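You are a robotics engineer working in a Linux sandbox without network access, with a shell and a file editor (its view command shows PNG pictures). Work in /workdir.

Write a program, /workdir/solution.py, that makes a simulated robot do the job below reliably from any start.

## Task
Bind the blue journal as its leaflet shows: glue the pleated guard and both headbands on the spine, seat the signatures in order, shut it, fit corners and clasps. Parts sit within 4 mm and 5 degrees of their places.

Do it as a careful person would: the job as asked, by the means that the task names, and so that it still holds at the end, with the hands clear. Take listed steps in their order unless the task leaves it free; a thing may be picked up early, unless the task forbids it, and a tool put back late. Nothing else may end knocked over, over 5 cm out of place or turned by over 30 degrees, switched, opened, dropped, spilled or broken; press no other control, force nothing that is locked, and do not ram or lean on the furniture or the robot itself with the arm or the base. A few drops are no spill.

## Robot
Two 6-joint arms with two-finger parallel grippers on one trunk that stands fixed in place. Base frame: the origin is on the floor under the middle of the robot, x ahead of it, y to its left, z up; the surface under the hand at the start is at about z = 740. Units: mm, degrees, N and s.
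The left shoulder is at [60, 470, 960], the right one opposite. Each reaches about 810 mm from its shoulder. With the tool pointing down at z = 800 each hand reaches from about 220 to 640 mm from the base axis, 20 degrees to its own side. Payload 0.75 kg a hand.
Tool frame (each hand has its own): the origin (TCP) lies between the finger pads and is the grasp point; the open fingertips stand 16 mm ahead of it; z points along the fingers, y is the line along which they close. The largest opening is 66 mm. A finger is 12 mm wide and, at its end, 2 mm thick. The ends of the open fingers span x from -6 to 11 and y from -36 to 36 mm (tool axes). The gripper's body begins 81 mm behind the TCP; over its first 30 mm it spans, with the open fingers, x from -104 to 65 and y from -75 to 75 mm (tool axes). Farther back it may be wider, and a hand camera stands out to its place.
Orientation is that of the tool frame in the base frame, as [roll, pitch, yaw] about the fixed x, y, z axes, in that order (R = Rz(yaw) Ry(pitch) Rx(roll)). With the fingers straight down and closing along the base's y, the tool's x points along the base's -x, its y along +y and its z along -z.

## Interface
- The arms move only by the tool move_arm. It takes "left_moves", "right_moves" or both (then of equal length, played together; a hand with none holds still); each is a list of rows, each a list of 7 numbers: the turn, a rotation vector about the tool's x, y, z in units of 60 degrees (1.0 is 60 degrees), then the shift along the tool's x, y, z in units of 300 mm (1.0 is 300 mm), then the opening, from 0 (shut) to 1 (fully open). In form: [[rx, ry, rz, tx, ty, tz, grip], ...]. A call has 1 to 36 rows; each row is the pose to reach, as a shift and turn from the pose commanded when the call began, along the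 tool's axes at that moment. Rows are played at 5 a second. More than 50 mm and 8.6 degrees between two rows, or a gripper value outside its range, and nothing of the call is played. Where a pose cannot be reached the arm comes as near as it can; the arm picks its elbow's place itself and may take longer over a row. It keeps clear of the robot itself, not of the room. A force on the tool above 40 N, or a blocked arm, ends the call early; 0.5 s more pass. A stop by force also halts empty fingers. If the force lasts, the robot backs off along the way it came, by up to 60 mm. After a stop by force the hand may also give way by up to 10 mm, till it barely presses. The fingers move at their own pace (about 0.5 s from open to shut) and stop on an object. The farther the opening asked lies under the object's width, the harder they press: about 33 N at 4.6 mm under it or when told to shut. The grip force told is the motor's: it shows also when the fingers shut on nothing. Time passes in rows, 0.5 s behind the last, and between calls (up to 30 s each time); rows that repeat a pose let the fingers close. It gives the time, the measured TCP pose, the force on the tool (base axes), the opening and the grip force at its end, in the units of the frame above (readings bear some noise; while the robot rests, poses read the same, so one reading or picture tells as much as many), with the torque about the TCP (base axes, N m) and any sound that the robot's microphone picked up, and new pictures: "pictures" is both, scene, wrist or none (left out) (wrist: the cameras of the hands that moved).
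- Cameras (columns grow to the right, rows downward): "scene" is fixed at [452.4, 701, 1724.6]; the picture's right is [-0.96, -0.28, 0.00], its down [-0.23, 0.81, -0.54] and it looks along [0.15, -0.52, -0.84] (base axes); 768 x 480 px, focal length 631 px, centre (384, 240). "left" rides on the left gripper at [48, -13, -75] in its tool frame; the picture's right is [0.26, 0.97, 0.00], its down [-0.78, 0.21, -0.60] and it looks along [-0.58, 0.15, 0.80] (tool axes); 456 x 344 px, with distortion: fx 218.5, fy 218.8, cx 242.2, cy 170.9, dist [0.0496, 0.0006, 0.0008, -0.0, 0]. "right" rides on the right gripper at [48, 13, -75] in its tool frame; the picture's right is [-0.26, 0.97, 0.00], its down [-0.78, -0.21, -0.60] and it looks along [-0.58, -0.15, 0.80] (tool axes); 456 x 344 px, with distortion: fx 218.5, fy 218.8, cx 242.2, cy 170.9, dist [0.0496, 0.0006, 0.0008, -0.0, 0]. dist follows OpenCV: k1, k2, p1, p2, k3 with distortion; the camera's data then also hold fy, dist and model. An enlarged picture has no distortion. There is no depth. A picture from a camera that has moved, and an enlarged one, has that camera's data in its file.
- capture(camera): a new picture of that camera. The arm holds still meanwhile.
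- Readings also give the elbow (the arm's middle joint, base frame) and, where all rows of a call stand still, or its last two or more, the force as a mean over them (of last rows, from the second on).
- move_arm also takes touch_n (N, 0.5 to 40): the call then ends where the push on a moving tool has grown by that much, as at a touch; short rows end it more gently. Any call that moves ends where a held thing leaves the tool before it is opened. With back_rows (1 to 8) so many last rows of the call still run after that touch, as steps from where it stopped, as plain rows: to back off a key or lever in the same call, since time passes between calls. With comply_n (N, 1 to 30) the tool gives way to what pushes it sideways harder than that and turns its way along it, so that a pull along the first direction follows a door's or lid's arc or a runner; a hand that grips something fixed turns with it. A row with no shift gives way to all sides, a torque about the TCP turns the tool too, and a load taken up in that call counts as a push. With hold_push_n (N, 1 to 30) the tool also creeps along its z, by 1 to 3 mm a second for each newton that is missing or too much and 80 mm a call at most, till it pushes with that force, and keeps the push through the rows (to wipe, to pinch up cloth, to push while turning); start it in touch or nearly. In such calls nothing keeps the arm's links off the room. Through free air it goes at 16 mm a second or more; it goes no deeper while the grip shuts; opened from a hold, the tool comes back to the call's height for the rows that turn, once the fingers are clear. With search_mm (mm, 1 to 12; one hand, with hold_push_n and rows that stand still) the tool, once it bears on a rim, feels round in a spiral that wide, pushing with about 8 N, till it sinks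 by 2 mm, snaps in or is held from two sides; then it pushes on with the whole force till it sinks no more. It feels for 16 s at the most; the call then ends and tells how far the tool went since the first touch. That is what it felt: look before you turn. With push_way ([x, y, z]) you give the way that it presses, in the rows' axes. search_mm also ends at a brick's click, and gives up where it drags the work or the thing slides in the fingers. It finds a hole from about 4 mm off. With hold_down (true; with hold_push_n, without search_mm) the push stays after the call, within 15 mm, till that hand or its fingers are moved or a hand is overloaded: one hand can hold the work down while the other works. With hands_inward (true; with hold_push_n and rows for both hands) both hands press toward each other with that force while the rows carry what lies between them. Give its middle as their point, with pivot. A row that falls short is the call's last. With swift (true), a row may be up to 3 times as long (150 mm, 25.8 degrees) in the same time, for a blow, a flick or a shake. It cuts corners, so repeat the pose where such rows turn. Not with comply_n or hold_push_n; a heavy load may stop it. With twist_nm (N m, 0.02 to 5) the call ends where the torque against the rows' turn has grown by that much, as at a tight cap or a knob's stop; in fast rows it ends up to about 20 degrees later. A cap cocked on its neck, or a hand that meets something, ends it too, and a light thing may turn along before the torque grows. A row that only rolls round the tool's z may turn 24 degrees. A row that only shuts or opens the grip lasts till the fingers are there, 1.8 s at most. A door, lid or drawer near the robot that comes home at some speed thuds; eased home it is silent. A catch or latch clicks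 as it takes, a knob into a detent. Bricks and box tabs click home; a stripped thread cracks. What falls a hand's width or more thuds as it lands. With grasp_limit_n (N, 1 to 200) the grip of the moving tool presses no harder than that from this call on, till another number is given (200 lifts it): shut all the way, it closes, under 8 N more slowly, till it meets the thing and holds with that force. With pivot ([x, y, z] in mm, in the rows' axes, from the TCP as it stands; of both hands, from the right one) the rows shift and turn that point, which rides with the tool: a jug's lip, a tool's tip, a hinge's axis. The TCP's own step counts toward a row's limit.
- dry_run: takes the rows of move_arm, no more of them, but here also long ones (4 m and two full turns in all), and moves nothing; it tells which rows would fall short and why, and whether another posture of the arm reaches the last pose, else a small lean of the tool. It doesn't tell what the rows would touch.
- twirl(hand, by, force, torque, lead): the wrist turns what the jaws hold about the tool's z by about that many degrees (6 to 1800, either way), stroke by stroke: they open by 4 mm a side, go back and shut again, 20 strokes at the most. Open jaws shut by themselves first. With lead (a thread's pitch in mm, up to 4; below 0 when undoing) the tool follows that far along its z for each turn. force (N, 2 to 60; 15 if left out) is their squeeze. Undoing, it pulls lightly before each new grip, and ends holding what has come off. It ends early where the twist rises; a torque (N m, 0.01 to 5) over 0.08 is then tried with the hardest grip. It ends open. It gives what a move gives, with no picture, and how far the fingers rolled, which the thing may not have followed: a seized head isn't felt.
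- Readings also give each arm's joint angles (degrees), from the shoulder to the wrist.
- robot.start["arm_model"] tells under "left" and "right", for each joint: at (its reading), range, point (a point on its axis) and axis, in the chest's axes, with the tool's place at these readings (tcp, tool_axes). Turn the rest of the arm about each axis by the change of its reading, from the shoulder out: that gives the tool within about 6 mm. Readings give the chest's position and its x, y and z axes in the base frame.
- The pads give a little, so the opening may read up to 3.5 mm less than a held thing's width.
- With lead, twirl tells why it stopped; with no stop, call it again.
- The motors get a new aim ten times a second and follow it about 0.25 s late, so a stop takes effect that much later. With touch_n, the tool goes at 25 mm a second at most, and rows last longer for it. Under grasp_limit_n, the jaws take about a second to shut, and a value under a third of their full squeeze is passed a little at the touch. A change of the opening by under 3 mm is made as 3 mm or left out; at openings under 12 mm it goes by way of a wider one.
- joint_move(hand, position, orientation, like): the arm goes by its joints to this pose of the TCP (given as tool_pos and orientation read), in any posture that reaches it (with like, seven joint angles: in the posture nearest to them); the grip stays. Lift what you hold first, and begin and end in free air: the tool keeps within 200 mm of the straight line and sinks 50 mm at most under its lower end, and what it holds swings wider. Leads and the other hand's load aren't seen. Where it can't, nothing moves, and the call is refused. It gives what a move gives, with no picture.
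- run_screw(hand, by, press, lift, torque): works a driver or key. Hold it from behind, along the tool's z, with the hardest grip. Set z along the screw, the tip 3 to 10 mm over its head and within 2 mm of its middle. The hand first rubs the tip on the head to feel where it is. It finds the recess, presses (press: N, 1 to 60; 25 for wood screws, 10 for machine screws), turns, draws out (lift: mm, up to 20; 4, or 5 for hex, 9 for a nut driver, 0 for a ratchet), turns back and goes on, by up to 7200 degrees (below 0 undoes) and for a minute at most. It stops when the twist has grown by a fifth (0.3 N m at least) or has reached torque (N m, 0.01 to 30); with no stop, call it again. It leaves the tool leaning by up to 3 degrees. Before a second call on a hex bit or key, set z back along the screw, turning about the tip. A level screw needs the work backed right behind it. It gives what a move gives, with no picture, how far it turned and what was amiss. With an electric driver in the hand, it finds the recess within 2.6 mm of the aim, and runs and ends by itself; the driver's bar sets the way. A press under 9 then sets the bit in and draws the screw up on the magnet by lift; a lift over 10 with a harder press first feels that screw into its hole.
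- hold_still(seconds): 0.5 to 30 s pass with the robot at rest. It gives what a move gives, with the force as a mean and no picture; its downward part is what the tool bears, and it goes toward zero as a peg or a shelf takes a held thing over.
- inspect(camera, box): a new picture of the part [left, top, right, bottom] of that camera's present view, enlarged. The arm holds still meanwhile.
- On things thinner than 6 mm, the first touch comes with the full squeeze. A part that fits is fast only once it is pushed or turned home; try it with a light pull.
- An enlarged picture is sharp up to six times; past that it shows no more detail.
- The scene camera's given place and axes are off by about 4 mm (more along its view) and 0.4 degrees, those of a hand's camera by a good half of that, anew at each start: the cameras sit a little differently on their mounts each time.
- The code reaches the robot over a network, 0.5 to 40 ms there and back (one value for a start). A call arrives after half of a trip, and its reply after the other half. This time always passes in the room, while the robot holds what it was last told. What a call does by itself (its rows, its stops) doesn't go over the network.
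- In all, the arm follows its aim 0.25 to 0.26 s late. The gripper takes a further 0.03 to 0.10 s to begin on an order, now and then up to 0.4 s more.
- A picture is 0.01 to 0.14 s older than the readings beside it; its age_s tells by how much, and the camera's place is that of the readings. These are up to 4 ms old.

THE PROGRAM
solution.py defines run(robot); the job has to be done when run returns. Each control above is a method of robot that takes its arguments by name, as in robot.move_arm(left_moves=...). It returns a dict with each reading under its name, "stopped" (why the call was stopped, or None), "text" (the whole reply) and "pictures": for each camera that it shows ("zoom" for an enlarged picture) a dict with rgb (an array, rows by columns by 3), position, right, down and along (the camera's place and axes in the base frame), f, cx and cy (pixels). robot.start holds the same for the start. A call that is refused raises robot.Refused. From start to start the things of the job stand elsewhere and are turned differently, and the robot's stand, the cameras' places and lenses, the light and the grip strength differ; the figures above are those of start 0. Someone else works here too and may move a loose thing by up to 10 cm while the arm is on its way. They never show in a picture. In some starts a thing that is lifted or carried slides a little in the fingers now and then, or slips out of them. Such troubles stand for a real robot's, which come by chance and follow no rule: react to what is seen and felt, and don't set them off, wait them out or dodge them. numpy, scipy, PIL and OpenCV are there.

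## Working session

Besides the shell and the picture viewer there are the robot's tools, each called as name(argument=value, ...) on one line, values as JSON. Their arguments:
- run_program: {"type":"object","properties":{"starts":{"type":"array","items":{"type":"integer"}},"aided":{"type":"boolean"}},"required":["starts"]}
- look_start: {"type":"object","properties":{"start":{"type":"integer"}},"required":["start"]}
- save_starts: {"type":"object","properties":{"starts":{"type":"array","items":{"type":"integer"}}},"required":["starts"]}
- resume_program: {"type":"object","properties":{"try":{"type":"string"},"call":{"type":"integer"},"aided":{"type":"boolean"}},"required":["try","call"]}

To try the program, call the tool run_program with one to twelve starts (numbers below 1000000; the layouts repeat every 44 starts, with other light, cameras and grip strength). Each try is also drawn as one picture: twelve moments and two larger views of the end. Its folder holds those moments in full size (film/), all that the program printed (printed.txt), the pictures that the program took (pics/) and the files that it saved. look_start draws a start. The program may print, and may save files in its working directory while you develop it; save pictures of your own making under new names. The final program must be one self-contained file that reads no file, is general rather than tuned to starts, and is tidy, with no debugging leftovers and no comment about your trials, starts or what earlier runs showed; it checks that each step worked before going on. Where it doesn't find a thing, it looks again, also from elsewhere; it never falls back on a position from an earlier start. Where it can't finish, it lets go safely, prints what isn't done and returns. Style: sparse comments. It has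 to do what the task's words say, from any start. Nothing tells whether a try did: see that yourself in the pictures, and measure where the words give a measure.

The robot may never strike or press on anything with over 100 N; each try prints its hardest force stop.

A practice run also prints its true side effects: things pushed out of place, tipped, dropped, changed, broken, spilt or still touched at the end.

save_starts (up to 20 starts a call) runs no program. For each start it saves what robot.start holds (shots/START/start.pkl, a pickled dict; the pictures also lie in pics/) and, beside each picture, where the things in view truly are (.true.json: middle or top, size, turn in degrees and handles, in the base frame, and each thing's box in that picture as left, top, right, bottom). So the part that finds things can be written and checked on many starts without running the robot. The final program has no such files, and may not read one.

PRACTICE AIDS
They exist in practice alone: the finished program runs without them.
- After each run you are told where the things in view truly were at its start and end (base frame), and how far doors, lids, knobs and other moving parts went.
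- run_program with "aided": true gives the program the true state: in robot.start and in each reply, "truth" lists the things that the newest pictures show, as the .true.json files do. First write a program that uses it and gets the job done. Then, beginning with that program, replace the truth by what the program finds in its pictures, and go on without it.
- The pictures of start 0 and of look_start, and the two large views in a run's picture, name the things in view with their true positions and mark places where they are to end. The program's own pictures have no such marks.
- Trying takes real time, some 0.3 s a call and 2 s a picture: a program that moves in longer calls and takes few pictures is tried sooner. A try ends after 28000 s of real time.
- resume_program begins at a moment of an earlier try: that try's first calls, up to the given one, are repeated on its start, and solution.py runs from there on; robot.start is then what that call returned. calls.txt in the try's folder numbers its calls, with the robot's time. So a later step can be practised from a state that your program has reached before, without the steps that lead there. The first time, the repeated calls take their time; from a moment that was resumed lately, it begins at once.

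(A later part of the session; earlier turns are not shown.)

```bash
cd /workdir && ./lg 1103 'Trouble|GONE|STRAYED|square|drag|fitted|seat|cover|==' 190 | tail -90
```

```text
  GONE share=0.19 n=94.50 what=clasp est=[297.0 -243.7 759.8][0 0] true=[290.0 -254.0 760.0]y-95T0
  fitted share=0.56 mm=1.91 degrees=0.52 what=headband est=[522.6 -59.6 781.5][-0.4 0.1] true=[518.0 -56.0 782.0]y90T0
== 5 a headband call 433 clock 505 cpu 87
  STRAYED what=headband was=0.32 now=0.57
  fitted share=0.64 mm=1.64 degrees=0.70 what=headband est=[358.8 -59.3 781.6][-0.2 0.3] true=[355.0 -55.0 782.0]y90T2
== 6 the red signature call 481 clock 557 cpu 95
  drag miss=[0.3 -2.0 0 0 0 0] p=[441.3 57.6 774.0]
  seat miss=[-0.5 0.2 -0.2 0 0.1 0.1] astray=0.30 aside=0 what=signature est=[439.9 71.4 830.6][0 0] true=[437.0 76.0 830.0]y-90T0
  seated share=0.81 mm=1.66 degrees=0.24 d=[-0.7 0 -1.6 0 0.2 0] what=signature est=[439.8 71.8 829.2][0 0.1] true=[437.0 76.0 829.0]y-90T0
== 7 the yellow signature call 581 clock 676 cpu 101
  seat miss=[0.1 -0.2 1.3 -0.2 0.2 -0.2] astray=-0.37 aside=0 what=signature est=[440.8 64.2 832.2][-0.2 0.1] true=[437.0 69.0 832.0]y-90T0
  seated share=0.77 mm=2.11 degrees=1.95 d=[-0.3 0.2 -1.3 1.9 0 -0.3] what=signature est=[440.2 62.7 829.5][1.9 -0.1] true=[437.0 67.0 829.0]y-90T2
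== 8 the green signature call 637 clock 732 cpu 107
  seat miss=[-2.0 0.9 -0.2 0.3 0.3 -0.4] astray=1.41 aside=0 what=signature est=[439.0 57.6 830.7][0.3 0.2] true=[435.0 62.0 830.0]y-90T1
  seated share=0.76 mm=1.93 degrees=0.92 d=[-1.5 0.1 -1.7 0.2 0.7 -0.6] what=signature est=[438.6 57.2 829.2][0.2 0.5] true=[436.0 62.0 829.0]y-90T0
== 9 the blue signature call 689 clock 783 cpu 111
  seat miss=[0 -0.4 0.5 0 0 0.1] astray=-0.33 aside=0 what=signature est=[439.4 49.8 831.4][-0.1 -0.2] true=[435.0 55.0 831.0]y-90T0
  seated share=0.80 mm=1.14 degrees=1.09 d=[-1.3 0.1 -0.8 0.2 0.5 -0.9] what=signature est=[438.7 50.5 830.1][0.2 0.4] true=[435.0 55.0 829.0]y-90T0
== 10 the purple signature call 744 clock 846 cpu 117
  seat miss=[-1.6 -1.0 14.3 -0.3 3.1 0.1] astray=-0.86 aside=0 what=signature est=[440.8 42.8 845.2][-0.3 2.9] true=[437.0 47.0 845.0]y-89T3
  seat miss=[-2.0 0.6 18.7 -0.4 3.2 -0.1] astray=0.52 aside=1.30 what=signature est=[440.4 44.7 849.5][-0.5 3.0] true=[437.0 49.0 849.0]y-89T3
  seat miss=[-2.2 -2.2 17.0 -0.3 3.3 0.1] astray=-2.05 aside=-1.30 what=signature est=[440.2 42.2 847.8][-0.3 3.1] true=[437.0 47.0 847.0]y-89T3
  at seat:2133
Trouble: the purple signature does not go in
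== 10 the purple signature call 842 clock 938 cpu 126
  seat miss=[-2.0 -1.1 14.0 -0.3 3.1 0.1] astray=-1.02 aside=0 what=signature est=[441.0 43.8 844.8][-0.4 3.0] true=[438.0 48.0 845.0]y-89T3
  seat miss=[-2.0 0.6 18.7 -0.4 3.0 -0.1] astray=0.47 aside=1.30 what=signature est=[440.8 45.4 849.5][-0.4 2.9] true=[437.0 50.0 849.0]y-89T3
  seat miss=[-2.1 -0.9 22.3 -0.1 3.0 0] astray=-0.92 aside=-1.30 what=signature est=[441.0 43.9 853.1][-0.1 2.9] true=[437.0 48.0 852.0]y-89T3
  at seat:2133
Trouble: the purple signature does not go in
== 10 the purple signature call 920 clock 1015 cpu 136
  seat miss=[-2.3 -1.1 18.5 -0.6 3.3 0] astray=-1.16 aside=0 what=signature est=[440.9 43.7 849.3][-0.7 3.2] true=[437.0 48.0 849.0]y-89T3
  seat miss=[-2.6 -0.1 14.6 -0.5 3.2 0.1] astray=06 aside=1.30 what=signature est=[440.6 44.4 845.4][-0.6 3.1] true=[437.0 48.0 845.0]y-89T3
  seat miss=[-2.7 0.1 18.0 -0.4 3.3 0.1] astray=0.20 aside=1.30 what=signature est=[440.6 44.7 848.9][-0.5 3.2] true=[436.0 49.0 848.0]y-89T3
  at seat:2133
Trouble: the purple signature does not go in
== 10 the purple signature call 1005 clock 1097 cpu 144
  seat miss=[0.6 -0.6 1.2 -0.2 -0.1 0] astray=-0.69 aside=0 what=signature est=[440.8 43.7 832.1][-0.3 -0.2] true=[437.0 48.0 832.0]y-90T0
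  seated share=0.80 mm=1.12 degrees=0.83 d=[-0.4 -0.5 -1.0 0.1 0.3 -0.8] what=signature est=[440.2 43.6 830.0][0 0.2] true=[437.0 48.0 829.0]y-90T0
== 11 shutting the front board call 1042 clock 1136 cpu 148
  cover share=0.85 angle=0.10 true [0, 0]
  cover share=0.87 angle=90.03 true [89.9, 0]
== 12 shutting the back board call 1062 clock 1168 cpu 150
  drag miss=[0.3 0.3 0 0 0 0] p=[441.3 -59.3 774.0]
  cover share=0.78 angle=-0.10 true [0]
  cover share=0.86 angle=89.52 true [89.2, 90.1]
== 13 squaring the boards call 1119 clock 1250 cpu 152
  square angles=[89.2 89.9] true [89.2, 90.1]
  square angles=[90.2 90.0] true [90.2, 90.1]
== 14 a clasp call 1160 clock 1324 cpu 157
  drag miss=[1.5 -2.6 0 0 0 0.2] p=[557.5 8.6 774.0]
Trouble: a clasp was not to be found
== 14 a clasp call 1325 clock 1531 cpu 228
  drag miss=[-0.9 -0.2 0 0 0 0] p=[440.1 -59.7 774.0]
  drag miss=[1.3 -2.0 0 0 0 0.1] p=[557.3 9.2 774.0]
Trouble: a clasp was not to be found
== 14 a clasp call 1530 clock 1801 cpu 302
  drag miss=[-0.6 -0.2 0 0 0 0] p=[440.4 -59.8 774.0]
  drag miss=[1.4 1.5 0 0 0 0.1] p=[557.4 12.6 774.0]
Trouble: a clasp was not to be found
== 14 a clasp call 1736 clock 2069 cpu 377
  drag miss=[-1.2 -0.7 0 0 0 0] p=[439.8 -60.3 774.0]
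  drag miss=[1.4 -1.8 0 0 0 0] p=[557.4 9.4 774.0]
Trouble: a clasp was not to be found
== 14 a clasp call 1941 clock 2324 cpu 446
  drag miss=[0.4 1.4 0 0 0 -0.1] p=[441.4 -58.2 774.0]
  fitted share=0.56 mm=3.75 degrees=3.47 what=clasp est=[471.5 -53.9 876.1][3.4 0.3] true=[467.0 -44.0 877.0]y90T4 true [85.6, 83.6]
  fitted share=0.59 mm=3.19 degrees=3.05 what=clasp est=[471.5 -54.6 876.6][3.0 -0.4] true=[467.0 -44.0 877.0]y90T4 true [85.6, 83.6]
== 15 a clasp call 2082 clock 2503 cpu 489
  STRAYED what=clasp was=0.42 now=0.57
  fitted share=0.57 mm=6.66 degrees=6.14 what=clasp est=[405.8 -53.4 873.4][6.0 -0.2] true=[403.0 -44.0 876.0]y90T8 true [85.5, 83.4]
  fitted share=0.51 mm=4.51 degrees=4.62 what=clasp est=[407.3 -54.1 878.4][1.1 -4.3] true=[403.0 -44.0 876.0]y90T8 true [85.5, 83.4]
Trouble: the clasp does not sit right
== 15 a clasp call 2158 clock 2618 cpu 512
  STRAYED what=clasp was=0.46 now=0.60
  fitted share=0.60 mm=6.84 degrees=5.99 what=clasp est=[407.3 -48.5 873.5][5.6 -1.2] true=[403.0 -43.0 876.0]y90T7 true [84.9, 82.7]
  fitted share=0.51 mm=4.74 degrees=2.31 what=clasp est=[408.2 -49.2 877.6][0.8 -1.3] true=[403.0 -43.0 876.0]y90T7 true [84.9, 82.7]
Trouble: the clasp does not sit right
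== 15 a clasp call 2259 clock 2748 cpu 540
Trouble: the binding board is not where it was
== 15 a clasp call 2318 clock 2821 cpu 555
Trouble: the binding board is not where it was
== 15 a clasp call 2333 clock 2834 cpu 558
Trouble: the binding board is not where it was
== 15 a clasp call 2348 clock 2848 cpu 562
Trouble: the binding board is not where it was
== 15 a clasp call 2363 clock 2861 cpu 565
Trouble: the binding board is not where it was
  drag miss=[0.9 -2.9 0 0 0 0.3] p=[556.9 8.3 774.0]
== end clock 2932 cpu 571
```

```bash
cd /workdir && ./lg 1103 '.' 200 '== 10 the purple signature call 744' '== 10 the purple signature call 920' | grep -E 'down|seat|lower|bring|take|plan' | head -70; cat dbg.py | head -150
```

```text
  plan what=purple signature n=34 cost=6.21 awk=3.28 slants=[20.0 18.2] at=[48.0 0 100.0] open=24.80
  take end=[0.6 -0.5 0.5 0.1 0 0.1] gap=3.90 what=signature est=[431.5 365.7 800.4][3.9 0] true=[430.0 371.0 800.0]y-90T4
  bring miss=[0.1 0.4 -0.6 -0.2 -0.3 0] what=signature est=[439.0 43.4 855.4][0.1 3.7] true=[436.0 48.0 855.0]y-89T4
  down 11:0,-0.5,0.4 8:0.0,-0.5,1.1 6:1.3,0.5,3.2 3:0.9,-0.2,3.1 0:1.9,-0.9,5.2
  lower miss=[1.0 -0.4 5.1 -0.3 -0.4 0.1] what=signature est=[440.8 42.8 845.2][-0.3 2.9] true=[437.0 47.0 845.0]y-89T3
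  seat miss=[-1.6 -1.0 14.3 -0.3 3.1 0.1] astray=-0.86 aside=0 what=signature est=[440.8 42.8 845.2][-0.3 2.9] true=[437.0 47.0 845.0]y-89T3
  bring miss=[-0.2 -0.2 -0.6 0.3 -0.1 -0.1] what=signature est=[439.4 44.8 855.1][-0.3 3.5] true=[436.0 49.0 855.0]y-89T4
  down 11:1.0,-0.1,2.5 8:1.8,-0.1,4.2 6:1.2,-0.3,4.4 3:1.4,-0.8,6.7
  lower miss=[0.7 0.1 9.3 -0.4 -0.3 -0.1] what=signature est=[440.4 44.7 849.5][-0.5 3.0] true=[437.0 49.0 849.0]y-89T3
  seat miss=[-2.0 0.6 18.7 -0.4 3.2 -0.1] astray=0.52 aside=1.30 what=signature est=[440.4 44.7 849.5][-0.5 3.0] true=[437.0 49.0 849.0]y-89T3
  bring miss=[0.1 0.3 -0.4 -0.2 -0.2 0] what=signature est=[439.0 42.7 855.0][0.2 3.5] true=[436.0 47.0 854.0]y-89T4
  down 11:0.5,-0.2,1.6 8:1.0,-0.5,2.8 6:1.0,-0.7,4.1 3:1.2,-0.7,4.9
  lower miss=[0.8 -0.2 7.6 -0.3 -0.2 0.1] what=signature est=[440.2 42.2 847.8][-0.3 3.1] true=[437.0 47.0 847.0]y-89T3
  seat miss=[-2.2 -2.2 17.0 -0.3 3.3 0.1] astray=-2.05 aside=-1.30 what=signature est=[440.2 42.2 847.8][-0.3 3.1] true=[437.0 47.0 847.0]y-89T3
  at seat:2133
  bring miss=[-0.1 -0.1 0.1 -0.1 -0.2 -0.1] what=signature est=[439.9 44.7 854.5][0 3.6] true=[437.0 49.0 854.0]y-89T4
  down 11:0.1,0.3,0.1 8:0.2,0.2,0.6 6:1.1,0.1,3.0 3:1.7,-0.6,4.2 0:1.5,-1.0,4.8
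  lower miss=[0.7 -0.4 4.7 -0.3 -0.4 0.1] what=signature est=[441.0 43.8 844.8][-0.4 3.0] true=[438.0 48.0 845.0]y-89T3
  seat miss=[-2.0 -1.1 14.0 -0.3 3.1 0.1] astray=-1.02 aside=0 what=signature est=[441.0 43.8 844.8][-0.4 3.0] true=[438.0 48.0 845.0]y-89T3
  bring miss=[-0.1 0.1 -0.3 0.2 -0.2 0.2] what=signature est=[439.9 45.7 854.9][-0.3 3.5] true=[436.0 50.0 854.0]y-89T4
  down 11:0.9,0.2,3.2 8:1.0,0,2.7 6:1.4,-0.1,4.1 3:1.4,-0.8,6.9
  lower miss=[0.4 -0.1 9.5 -0.4 -0.5 -0.1] what=signature est=[440.8 45.4 849.5][-0.4 2.9] true=[437.0 50.0 849.0]y-89T3
  seat miss=[-2.0 0.6 18.7 -0.4 3.0 -0.1] astray=0.47 aside=1.30 what=signature est=[440.8 45.4 849.5][-0.4 2.9] true=[437.0 50.0 849.0]y-89T3
  bring miss=[-0.3 0.3 -0.3 0 0.4 -0.1] what=signature est=[440.8 43.0 854.4][-0.1 3.0] true=[437.0 47.0 854.0]y-89T3
  down 11:0.7,0.5,1.9 8:1.4,0.4,4.9
  lower miss=[0.5 0.5 13.1 0 -0.5 0] what=signature est=[441.0 43.9 853.1][-0.1 2.9] true=[437.0 48.0 852.0]y-89T3
  seat miss=[-2.1 -0.9 22.3 -0.1 3.0 0] astray=-0.92 aside=-1.30 what=signature est=[441.0 43.9 853.1][-0.1 2.9] true=[437.0 48.0 852.0]y-89T3
  at seat:2133


import pickle, time, io, traceback, os
np.set_printoptions(precision=2,suppress=True,linewidth=190)
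DOWNS=[];LOG=[];TAG=['0'];_f=open('log.txt','w');_print=print
def print(*a):
    _print(*a,file=_f,flush=True)
    if str(a[0]).startswith(('Not done','The journal')): _print(*a)
def jpg(rgb,q=93): return cv2.imencode('.jpg',rgb,[1,q])[1]
def overlay(v,edges):
    im=cv2.resize(v.rgb,None,fx=1.5,fy=1.5,interpolation=cv2.INTER_CUBIC) if v.size[0]<600 else v.rgb.copy();S=im.shape[1]/v.size[0]
    for e in edges:
        if e.view is v:
            for (a,b),w in zip(v.project(e.points())[0],e.match(1.0)[1]): cv2.circle(im,(int(((a+.5)*S-.5)*16),int(((b+.5)*S-.5)*16)),16,(0,255,0) if w>.5 else (255,0,255),-1,cv2.LINE_AA,4)
    return im
def keep(name,v,b,edges=None,**k):
    LOG.append(dict(name=f'{len(LOG)}:{TAG[0]}:{name}',pic=dict(jpg=jpg(v.rgb),f=v.f,cx=v.centre[0]+.5,cy=v.centre[1]+.5),cam=v.camera.T.copy(),shown=jpg(overlay(v,edges),80) if edges else None,world=[(x.name,x.T.copy()) for x in b.everything()],**k))
def dump(): pickle.dump(LOG,open('log.pkl','wb'))
def f6(d): return '['+' '.join(f'{a:.1f}' for a in d)+']'
def fmt(x): return x if isinstance(x,str) else f6(x) if np.ndim(x) else f'{x:.2f}'
def brief(b,p):
    T=inv(b.board.T)@p.T
    return f"{p.name} {f6(apply(T,p.shape.middle))} y{np.degrees(np.arctan2(T[1,1],T[0,1]))%180:.0f} T{np.degrees(np.arccos(min(T[2,2],1))):.0f}"
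def _note(self,kind,v,hand=None,**k):
    if kind=='locate':
        if k['share']<.62 or np.abs(k['d'][:3]).max()>5: print('  loc',len(LOG),hand.name,round(k['share'],2),int(k['n']),f6(k['d']))
        if k['share']<=.5: keep('lost',v,self)
    elif kind=='down':
        h=self.left;m=k['miss']
        if h.held in self.signatures:
            c=min(([w*73,0,0] for w in(1,-1)),key=lambda c:apply(h.meant@h.held.local,c)[2]);m=np.r_[m[0],apply(h.held.T,c)-apply(h.meant@h.held.local,c)]
        DOWNS.append(m)
    elif kind=='look':
        keep(kind,v,self,k['fit'].edges)
        if k['last']: print(f'  look{len(LOG)-1}',round(k['fit'].share(),2),*[f"| {f.name} {k['fit'].share(f):.2f} {f6(gap_between(f.local,k['was'][f]))}" if isinstance(f,Body) else '| tool '+f6(gap_between(f.T,T)) for f,(T,c) in k['priors'].items()])
    elif kind in('lead','second'):
        es=outline([v],[k['part']],self.things());[e.measure(4) for e in es];keep(kind,v,self,es,spot=k['spot']);print(' ',kind,len(LOG)-1,f"{k['score']:.2f}",f6(k['spot'][:2]),brief(self,k['part']))
    else:
        p=k.pop('part',None)
        if DOWNS: print('  down',*['%.0f:%.1f,%.1f,%.1f'%tuple(d) for d in DOWNS]);DOWNS.clear()
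        if p:
            k['what']=p.name.split()[-1]
            near=[t for t in LATEST if p.name.split()[-1] in t['name'] and np.linalg.norm(t['centre']-p.middle)<25]
            if near:
                t=min(near,key=lambda t:np.linalg.norm(t['centre']-p.middle));k['est']=f"{f6(p.middle)}{f6(rotvec(p.R@rot(-heading(p.T)*Z))[:2])}";k['true']=f"{f6(t['centre'])}y{t['yaw']:.0f}T{t['tilt']}"
        print(' ',kind,*[f'{a}={fmt(x)}' for a,x in k.items()],*(['true',[TRUE[n]['now'] for n in sorted(TRUE)[::-1]]] if TRUE and int(TAG[0])>10 and kind in('cover','square','fitted') else []))
        if v is not None: keep(kind,v,self)
Bench.note=_note
def alltruth(robot):
    out=[]
    for c in('scene','left','right'):
        for t in robot.capture(camera=c).get('truth',[]):
            if not any(t['name']==u['name'] and np.abs(np.subtract(t['centre'],u['centre'])).max()<2 for u in out): out.append(t)
    return out
TRUE={};LATEST=[];DRAG=[0];_drag=Job.drag
def _dragging(b,g):
    DRAG[0]=1
    try: _drag(b,g)
    finally: DRAG[0]=0;TRUE.clear()
Job.drag=_dragging
_jaws=Hand.jaws
def _jw(h,gap,**o):
    T=h.tool.T;was=h.grip;r=_jaws(h,gap,**o)
    if was==0: print('  opened',f6(gap_between(h.tool.T,T)))
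    return r
Hand.jaws=_jw
class Proxy:
    def __init__(s,robot,n=0): s.r=robot;s.n=n;s.start=robot.start;s.Refused=robot.Refused
    def __getattr__(s,k):
        f=getattr(s.r,k)
        def g(**a):
            try: out=f(**a)
            except s.Refused as e: print('  >> REFUSED',k,str(e)[:200]);raise
            s.n+=1
            if out.get('truth'): LATEST[:]=out['truth']
            for t in out.get('truth',[]):
                if 'pivot' in t:
                    o=TRUE.get(t['name']);TRUE[t['name']]=t
                    if o and t['name']=='case front board' and np.abs(np.subtract(o['pivot'],t['pivot'])).max()>4 and not DRAG[0]: print('  >> CASE MOVED',s.n,k,o['pivot'],t['pivot'])
            extra=[x for x in out['text'].split('\n') if x and not x.startswith(('left','right','chest','clock','picture','zoom','stops so far'))] if k in('move_arm','joint_move','hold_still') else []
            if extra or out.get('stopped'): print('  >>',s.n,k,out.get('stopped') or '',' / '.join(extra)[:200])
            return out
        return g
def _shapes():
    d={k:v for k,v in globals().items() if isinstance(v,Shape)};d.update({'s'+k:v for k,v in SIGNATURES.items()});d.update(f0=FINGERS[0],f1=FINGERS[1]);return d
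def save(b,name,**extra):
    names={id(v):k for k,v in _shapes().items()};names[id(b.robot)]='robot';f=io.BytesIO()
    class P(pickle.Pickler):
        def persistent_id(s,o):
            if isinstance(o,type) and o.__name__ in globals() and globals()[o.__name__] is o and o.__module__==Frame.__module__: return 'class:'+o.__name__
            return names.get(id(o))
    st={k:v for k,v in b.robot.start.items() if k!='truth'};st['pictures']={c:{**p,'rgb':np.zeros(p['rgb'].shape[:2]+(0,))} for c,p in st['pictures'].items()}
    for h in b.hands: h.reply={k:v for k,v in h.reply.items() if k not in('pictures','truth')}
    P(f).dump((b.__dict__,st,b.robot.n,extra));open(f'ck_{name}.pkl','wb').write(f.getvalue())
def load(robot,path):
    p=Proxy(robot);d=_shapes();d['robot']=p
    class U(pickle.Unpickler):
        def persistent_load(s,k): return globals()[k[6:]] if k.startswith('class:') else d[k]
    b=object.__new__(Job);b.__dict__,p.start,p.n,extra=U(open('/workdir/runs/'+path,'rb')).load();b.left.read(robot.start) if 'left_tool_pos' in robot.start else 0;return b
_steps=Job.steps;FIRST=[0];LAST=[99]
def _logged(b):
    def wrap(k,name,step):
        def go():
            TAG[0]=str(k);save(b,f'{k}_{b.robot.n}');print(f"== {k} {name} call {b.robot.n} clock {b.left.reply['clock']:.0f} cpu {time.process_time():.0f}")
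            try: step()
            except Trouble as e: print('  at',' < '.join(f'{x.name}:{x.lineno}' for x in traceback.extract_tb(e.__traceback__)[:0:-1][:6]));keep('trouble',b.scene_view(),b);raise
            if k==1: print('  parts',*[brief(b,p)+';' for p in b.parts if p.shape in LOOSE])
        return go
    return [(n,wrap(k,n,s)) for k,(n,s) in enumerate(_steps(b))][FIRST[0]:LAST[0]+1]
Job.steps=_logged
def verdict(b):
    """true end state relative to the case"""
    T=alltruth(b.robot);pickle.dump(T,open('truth.pkl','wb'))
    for t in T: print('  T',t['name'],t['centre'],t.get('yaw'),t.get('tilt'),t.get('now',''))
def finish(b):
    try:
        b.work();print(f"== end clock {b.left.reply['clock']:.0f} cpu {time.process_time():.0f}")
        keep('end',b.scene_view(apply(b.spine.T,box(90,40,(0,120)))),b)
        if AIDED[0]: verdict(b)
    except Exception: print(traceback.format_exc());raise
    finally: dump()
AIDED=[0]
def run(robot):
    AIDED[0]='truth' in robot.start
    finish(Job(Proxy(robot)))
```

```bash
cd /workdir && cat src/e_hand.py
```

```text
# ---------------------------------------------------------------- one arm with its camera

HUB = np.array([450.0, 0.0, 800.0])
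DRIFT = spread(0.8, 0.2)
SAG = np.array([0, -1.25, -0.45, 0, 0, 0])
FRICTION = np.array([0.18, 0.9, 0.25, 0.08, 0.08, 0.2])
SLACK = np.array([0.03, 0.1, 0.05, 0.05, 0.05, 0.05])
PINCH = np.array([3.85, 0, 11.0])
PLAY = np.array([0.3, 0.3, 0.3, 0.4, 0.4, 0.5])
LOWEST, HIGHEST = np.array([-170, -90, 5, -165, 16, -170]), np.array([170, 68, 170, 165, 122, 170])


class Trouble(Exception):
    pass


def picture_pose(picture):
    axes = np.array([picture['right'], picture['down'], picture['along']]).T
    return pose(picture['position'], Rotation.from_matrix(axes).as_matrix())


def between(A, B, t):
    return nudge(A, t * gap_between(B, A))


class Hand:
    """Keeps the tool's true pose from the motor readings and a running calibration."""

    def __init__(self, robot, name):
        self.robot, self.name, self.side = robot, name, SIDE[name]
        self.tool = Frame()
        self.camera = Frame(parent=self.tool)
        self.fingers = [Body('finger', shape, parent=self.tool) for shape in FINGERS]
        self.palm = Body('palm', palm_shape(self.side), parent=self.tool)
        self.limbs = [Body('arm', LIMB), Body('arm', LIMB)]
        # Joint offsets, error of the base, and what neither explains.
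        self.state = np.zeros(18)
        self.cov = np.zeros((18, 18))
        self.cov[:6, :6] = np.diag(np.square([2.0, 1.0, 1.0, 4.0, 2.0, 3.0]))
        self.cov[6:12, 6:12], self.cov[12:, 12:] = spread(7, 0.5), DRIFT
        self.leads = np.array([SAG - FRICTION, SAG + FRICTION])
        self.way, self.run, self.practised = np.zeros((3, 6), int)
        self.q = self.mate = self.held = self.held_gap = None
        self.grip, self.adrift = 1.0, True
        self.update(robot.start)
        self.camera.local = inv(self.told) @ picture_pose(robot.start['pictures'][name])
        self.goal, self.order = self.q, self.q + SAG
        self.aim = forward(self.side, self.order)[0]

    def read(self, reply):
        self.update(reply)
        self.mate.update(reply)

    def update(self, reply):
        get = lambda key: np.array(reply[f'{self.name}_{key}'], float)
        self.reply, self.gap = reply, float(get('finger_gap'))
        self.told = pose(get('tool_pos'), Rotation.from_euler('xyz', get('orientation'), degrees=True).as_matrix())
        q = np.delete(get('joint angles'), 2)
        T, J = forward(self.side, q)
        q = q + np.linalg.solve(J.T @ J + np.eye(6), J.T @ gap_between(self.told, T))
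        if self.q is not None:
            moved = np.abs(q - self.q).max()
            keep = np.exp(-moved / 25 - 0.03 * (moved > 0.08))
            self.state[12:] *= keep
            self.cov[12:] *= keep
            self.cov[:, 12:] *= keep
            self.cov[12:, 12:] += (1 - keep ** 2) * DRIFT
        self.q = q
        self.tool.T = self.true_pose(q)
        for finger, way in zip(self.fingers, (1, -1)):
            finger.local = pose(way * self.gap / 2 * Y)
        self.limbs[0].T, self.limbs[1].T = limbs(self.side, q)

    def base(self):
        return nudge(pose(HUB), self.state[6:12]) @ pose(-HUB)

    def true_pose(self, q):
        return nudge(self.base() @ forward(self.side, q + self.state[:6])[0], self.state[12:])

    def joints_for(self, T):
        return inverse(self.side, inv(self.base()) @ nudge(T, -self.state[12:])) - self.state[:6]

    def ease(self, T):
        """How far a pose is from the ends of the arm's reach, in mm or degrees; below 0 it can't be reached."""
        q = self.joints_for(T)
        return min(598 - stretch(self.side, inv(self.base()) @ T), 2 * (q - LOWEST).min(), 2 * (HIGHEST - q).min())

    def leeway(self, T, gap):
        """How far the gripper stays from where the robot would stop it: its trunk, the arm's foot and the upper arm."""
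        q = self.joints_for(T)
        p = np.vstack([apply(P, shape.corners) for shape, P in self.solids(forward(self.side, q)[0], gap)])
        foot, upper = p - shoulder(self.side), apply(inv(limbs(self.side, q)[0]), p)
        beyond = np.array([(p[:, 0] - 180, p[:, 2] - 841), (np.hypot(*foot.T[:2]) - 117, foot[:, 2] + 63),
                           (np.hypot(*upper.T[:2]) - 56, upper[:, 2] - UPPER)])
        return np.linalg.norm(beyond.clip(0), axis=1).min()

    def sensitivity(self):
        return np.hstack([forward(self.side, self.q + self.state[:6])[1], carry(self.tool.p - HUB), np.eye(6)])

    def prior(self):
        H = self.sensitivity()
        return self.true_pose(self.q), H @ self.cov @ H.T

    def learn(self, T, cov):
        """Takes over a pose of the tool that was fitted from self.prior()."""
        H, before = self.sensitivity(), self.prior()[1]
        gain = self.cov @ H.T @ np.linalg.inv(before)
        for _ in range(3):
            self.state += gain @ gap_between(T, self.true_pose(self.q))
        self.cov = self.cov - gain @ (before - cov) @ gain.T
        self.tool.T = self.true_pose(self.q)

    def solids(self, T, gap):
        """The gripper at that pose and opening, for clearance()."""
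        return [(shape, T @ pose(way * gap / 2 * Y)) for shape, way in zip(FINGERS, (1, -1))] + [(self.palm.shape, T)]

    def send(self, order):
        """A joint move; it ends more exactly than rows do and makes the commanded pose a known one."""
        aim = forward(self.side, order)[0]
        angles = Rotation.from_matrix(aim[:3, :3]).as_euler('xyz', degrees=True)
        try:
            self.read(self.robot.joint_move(hand=self.name, position=aim[:3, 3].tolist(), orientation=angles.tolist(),
                                            like=np.insert(order, 2, 0).tolist()))
        except self.robot.Refused:
            return play({self: [order]})
        self.order, self.aim, self.adrift = order, aim, False
        return self.check()

    @property
    def dropped(self):
        return self.held is not None and self.gap < self.held_gap - 2

    def check(self, may_touch=False):
        """Whether the last call ran to its end; raises Trouble where it ended badly."""
        stopped = self.reply['stopped']
        cut = bool(stopped) or 'out of reach' in self.reply['text']
        if cut:
            self.goal, self.order, self.adrift = self.q, self.q + self.lead, True
            self.aim = forward(self.side, self.order)[0]
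        if self.dropped:
            raise Trouble(f'the {self.held.name} slipped from the fingers')
        if stopped and not may_touch:
            raise Trouble(f'the {self.name} arm was stopped: {stopped}')
        return not cut

    def orders(self, path):
        """Commands for a path of joint angles; each joint is led by what sag and friction hold back in its direction."""
        last, orders = self.goal, []
        for q in path:
            going = np.abs(q - last) > SLACK
            way = np.where(going, q > last, self.way)
            self.run = np.where(way == self.way, self.run, 0) + np.abs(q - last) * going
            before, self.way, last = self.lead, way, np.where(going, q, last)
            if not orders:
                orders.append(self.goal + 0.15 * before + 0.85 * self.lead)
            orders.append(q + self.lead)
        self.goal = path[-1]
        return orders

    @property
    def lead(self):
        return self.leads[self.way, np.arange(6)]

    def adapt(self, gain):
        """Corrects the leads by the miss of a move that ended in free air."""
        weight = np.array([1, 1, 1, 2.5, 2.5, 2.5])
        J = forward(self.side, self.q)[1] * weight[:, None] * (self.run > 0.2)
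        change = np.linalg.solve(J.T @ J + 2 * np.eye(6), J.T @ (weight * gap_between(self.meant, self.tool.T)))
        change *= gain / max(np.abs(change).max(), 1)
        self.leads += 0.35 * change
        self.leads[self.way, np.arange(6)] += 0.65 * change

    def arc(self, A, B, speed=30):
        """Joint angles from A to B, by the joints."""
        a, b = self.joints_for(A), self.joints_for(B)
        n = int(max(np.linalg.norm(B[:3, 3] - A[:3, 3]) / speed, np.abs(b - a).max() / 6)) + 2
        t = np.linspace(0, 1, n + 1)[1:]
        return list(a + np.outer(0.5 * t + 0.5 * t * t * (3 - 2 * t), b - a))

    def straight(self, A, B, speed):
        """Joint angles from A to B, on a straight line."""
        d = gap_between(B, A)
        n = int(max(np.linalg.norm(d[:3]) / speed, np.linalg.norm(d[3:]) / 5)) + 1
        return [self.joints_for(between(A, B, (k + 1) / n)) for k in range(n)]

    @property
    def meant(self):
        """Where the last motion was meant to end."""
        return self.true_pose(self.goal)

    def follow(self, path, **options):
        return play({self: self.orders(path)}, **options)

    def line(self, T, speed=12, **options):
        return self.follow(self.straight(self.meant, T, speed), **options)

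    def shift(self, d, speed=12, **options):
        return self.line(pose(d) @ self.meant, speed, **options)

    def step(self, T):
        """A short, exact move; joints that turn back take up their friction first."""
        lead = self.lead
        ready, order = self.orders([self.joints_for(T)])
        if np.abs(self.lead - lead)[:3].max() > 0.6:
            self.send(ready)
        return self.send(order)

    def settle(self, T, run=-12 * Z, tolerance=0.6, tries=4):
        """Comes to T along the vector run; where it misses, it goes back and allows for the miss."""
        for _ in range(tries):
            goal = self.joints_for(T)
            way = goal - self.joints_for(pose(-run) @ T)
            start = goal - np.where(way > 0, 1, -1) * np.maximum(np.abs(way), PLAY)
            self.follow(list(np.linspace(self.goal, start, int(np.abs(start - self.goal).max() / 0.8) + 3)[1:]))
            self.adapt(0.2)
            self.step(T)
            self.adapt(0.9 if np.abs(goal - self.practised).max() > 3 else 0.55)
            self.practised = goal
            miss = gap_between(T, self.tool.T)
            if np.linalg.norm(np.r_[miss[:3] - 0.6 * unit(run) * (miss[:3] @ unit(run)), 0.4 * miss[3:]]) < tolerance:
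                break
        return miss

    def relax(self):
        """Takes the command back to where the arm stands, so that it no longer presses."""
        self.goal, self.run = self.q, np.zeros(6)
        return play({self: [self.q + self.leads.mean(0)] * 2})

    def jaws(self, gap, **options):
        self.grip = float(np.clip(gap / 66, 0, 1))
        return play({self: [self.order] * (6 if options else 3)}, **options)

    def find_mount(self):
        """Finds how the camera sits on the hand from the outline of the fingers."""
        prior = self.camera.T, spread(2.5, 0.25)
        views = [self.picture()] + [self.picture(apply(f.T, box(14, 14, (0, 16)))) for f in self.fingers]
        search(views[:1], self.fingers, self.fingers, self.camera, prior[1])
        return refine(views, self.fingers, self.fingers, {self.camera: prior}).share()

    def picture(self, points=None, margin=8):
        """An enlarged view that holds the points, or the whole view."""
        given = self.robot.start['pictures'][self.name]
        return zoomed(self.robot, self.name, given, self.camera, points, margin)


def play(orders, **options):
    """Sends joint commands {hand: list}, all of one length, as rows; False if the robot ended the call early."""
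    hands = list(orders)
    poses, last = [], np.array([h.order for h in hands])
    for step in np.stack(list(orders.values()), 1):
        d = np.array([gap_between(forward(h.side, a)[0], forward(h.side, b)[0]) for h, a, b in zip(hands, step, last)])
        n = int(max(np.linalg.norm(d[:, :3], axis=1).max() / 42, np.linalg.norm(d[:, 3:], axis=1).max() / 7.5,
                    np.abs(step - last).max() / 9)) + 1
        poses += [[forward(h.side, q)[0] for h, q in zip(hands, last + (step - last) * (k + 1) / n)] for k in range(n)]
        last = step
    for part in np.array_split(np.array(poses), (len(poses) + 21) // 22):
        rows = {h.name + '_moves': [[*(rotvec(D[:3, :3]) / 60).tolist(), *(D[:3, 3] / 300).tolist(), h.grip]
                                    for D in inv(h.aim) @ part[:, k]] for k, h in enumerate(hands)}
        hands[0].read(hands[0].robot.move_arm(**rows, **options))
        for k, h in enumerate(hands):
            h.aim, h.order = part[-1, k], last[k]
        if not all([h.check('touch_n' in options) for h in hands]):
            return False
    return True


def zoomed(robot, name, given, camera, points, margin):
    size = np.array(given['rgb'].shape[1::-1], float)
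    middle, half = size / 2, size / 2
    if points is not None:
        v = apply(inv(camera.T), points)
        uv = np.array([given['cx'], given['cy']]) + given['f'] * v[:, :2] / np.maximum(v[:, 2:], 20)
        low, high = np.clip(uv.min(0) - margin, 0, size), np.clip(uv.max(0) + margin, 0, size)
        half = size / 2 * np.clip(((high - low) / size).max(), 1 / 6, 1)
        middle = np.clip((low + high) / 2, half, size - half)
    box_ = [int(round(a)) for a in (*(middle - half), *(middle + half))]
    return View(robot.inspect(camera=name, box=box_)['pictures']['zoom'], camera)
```

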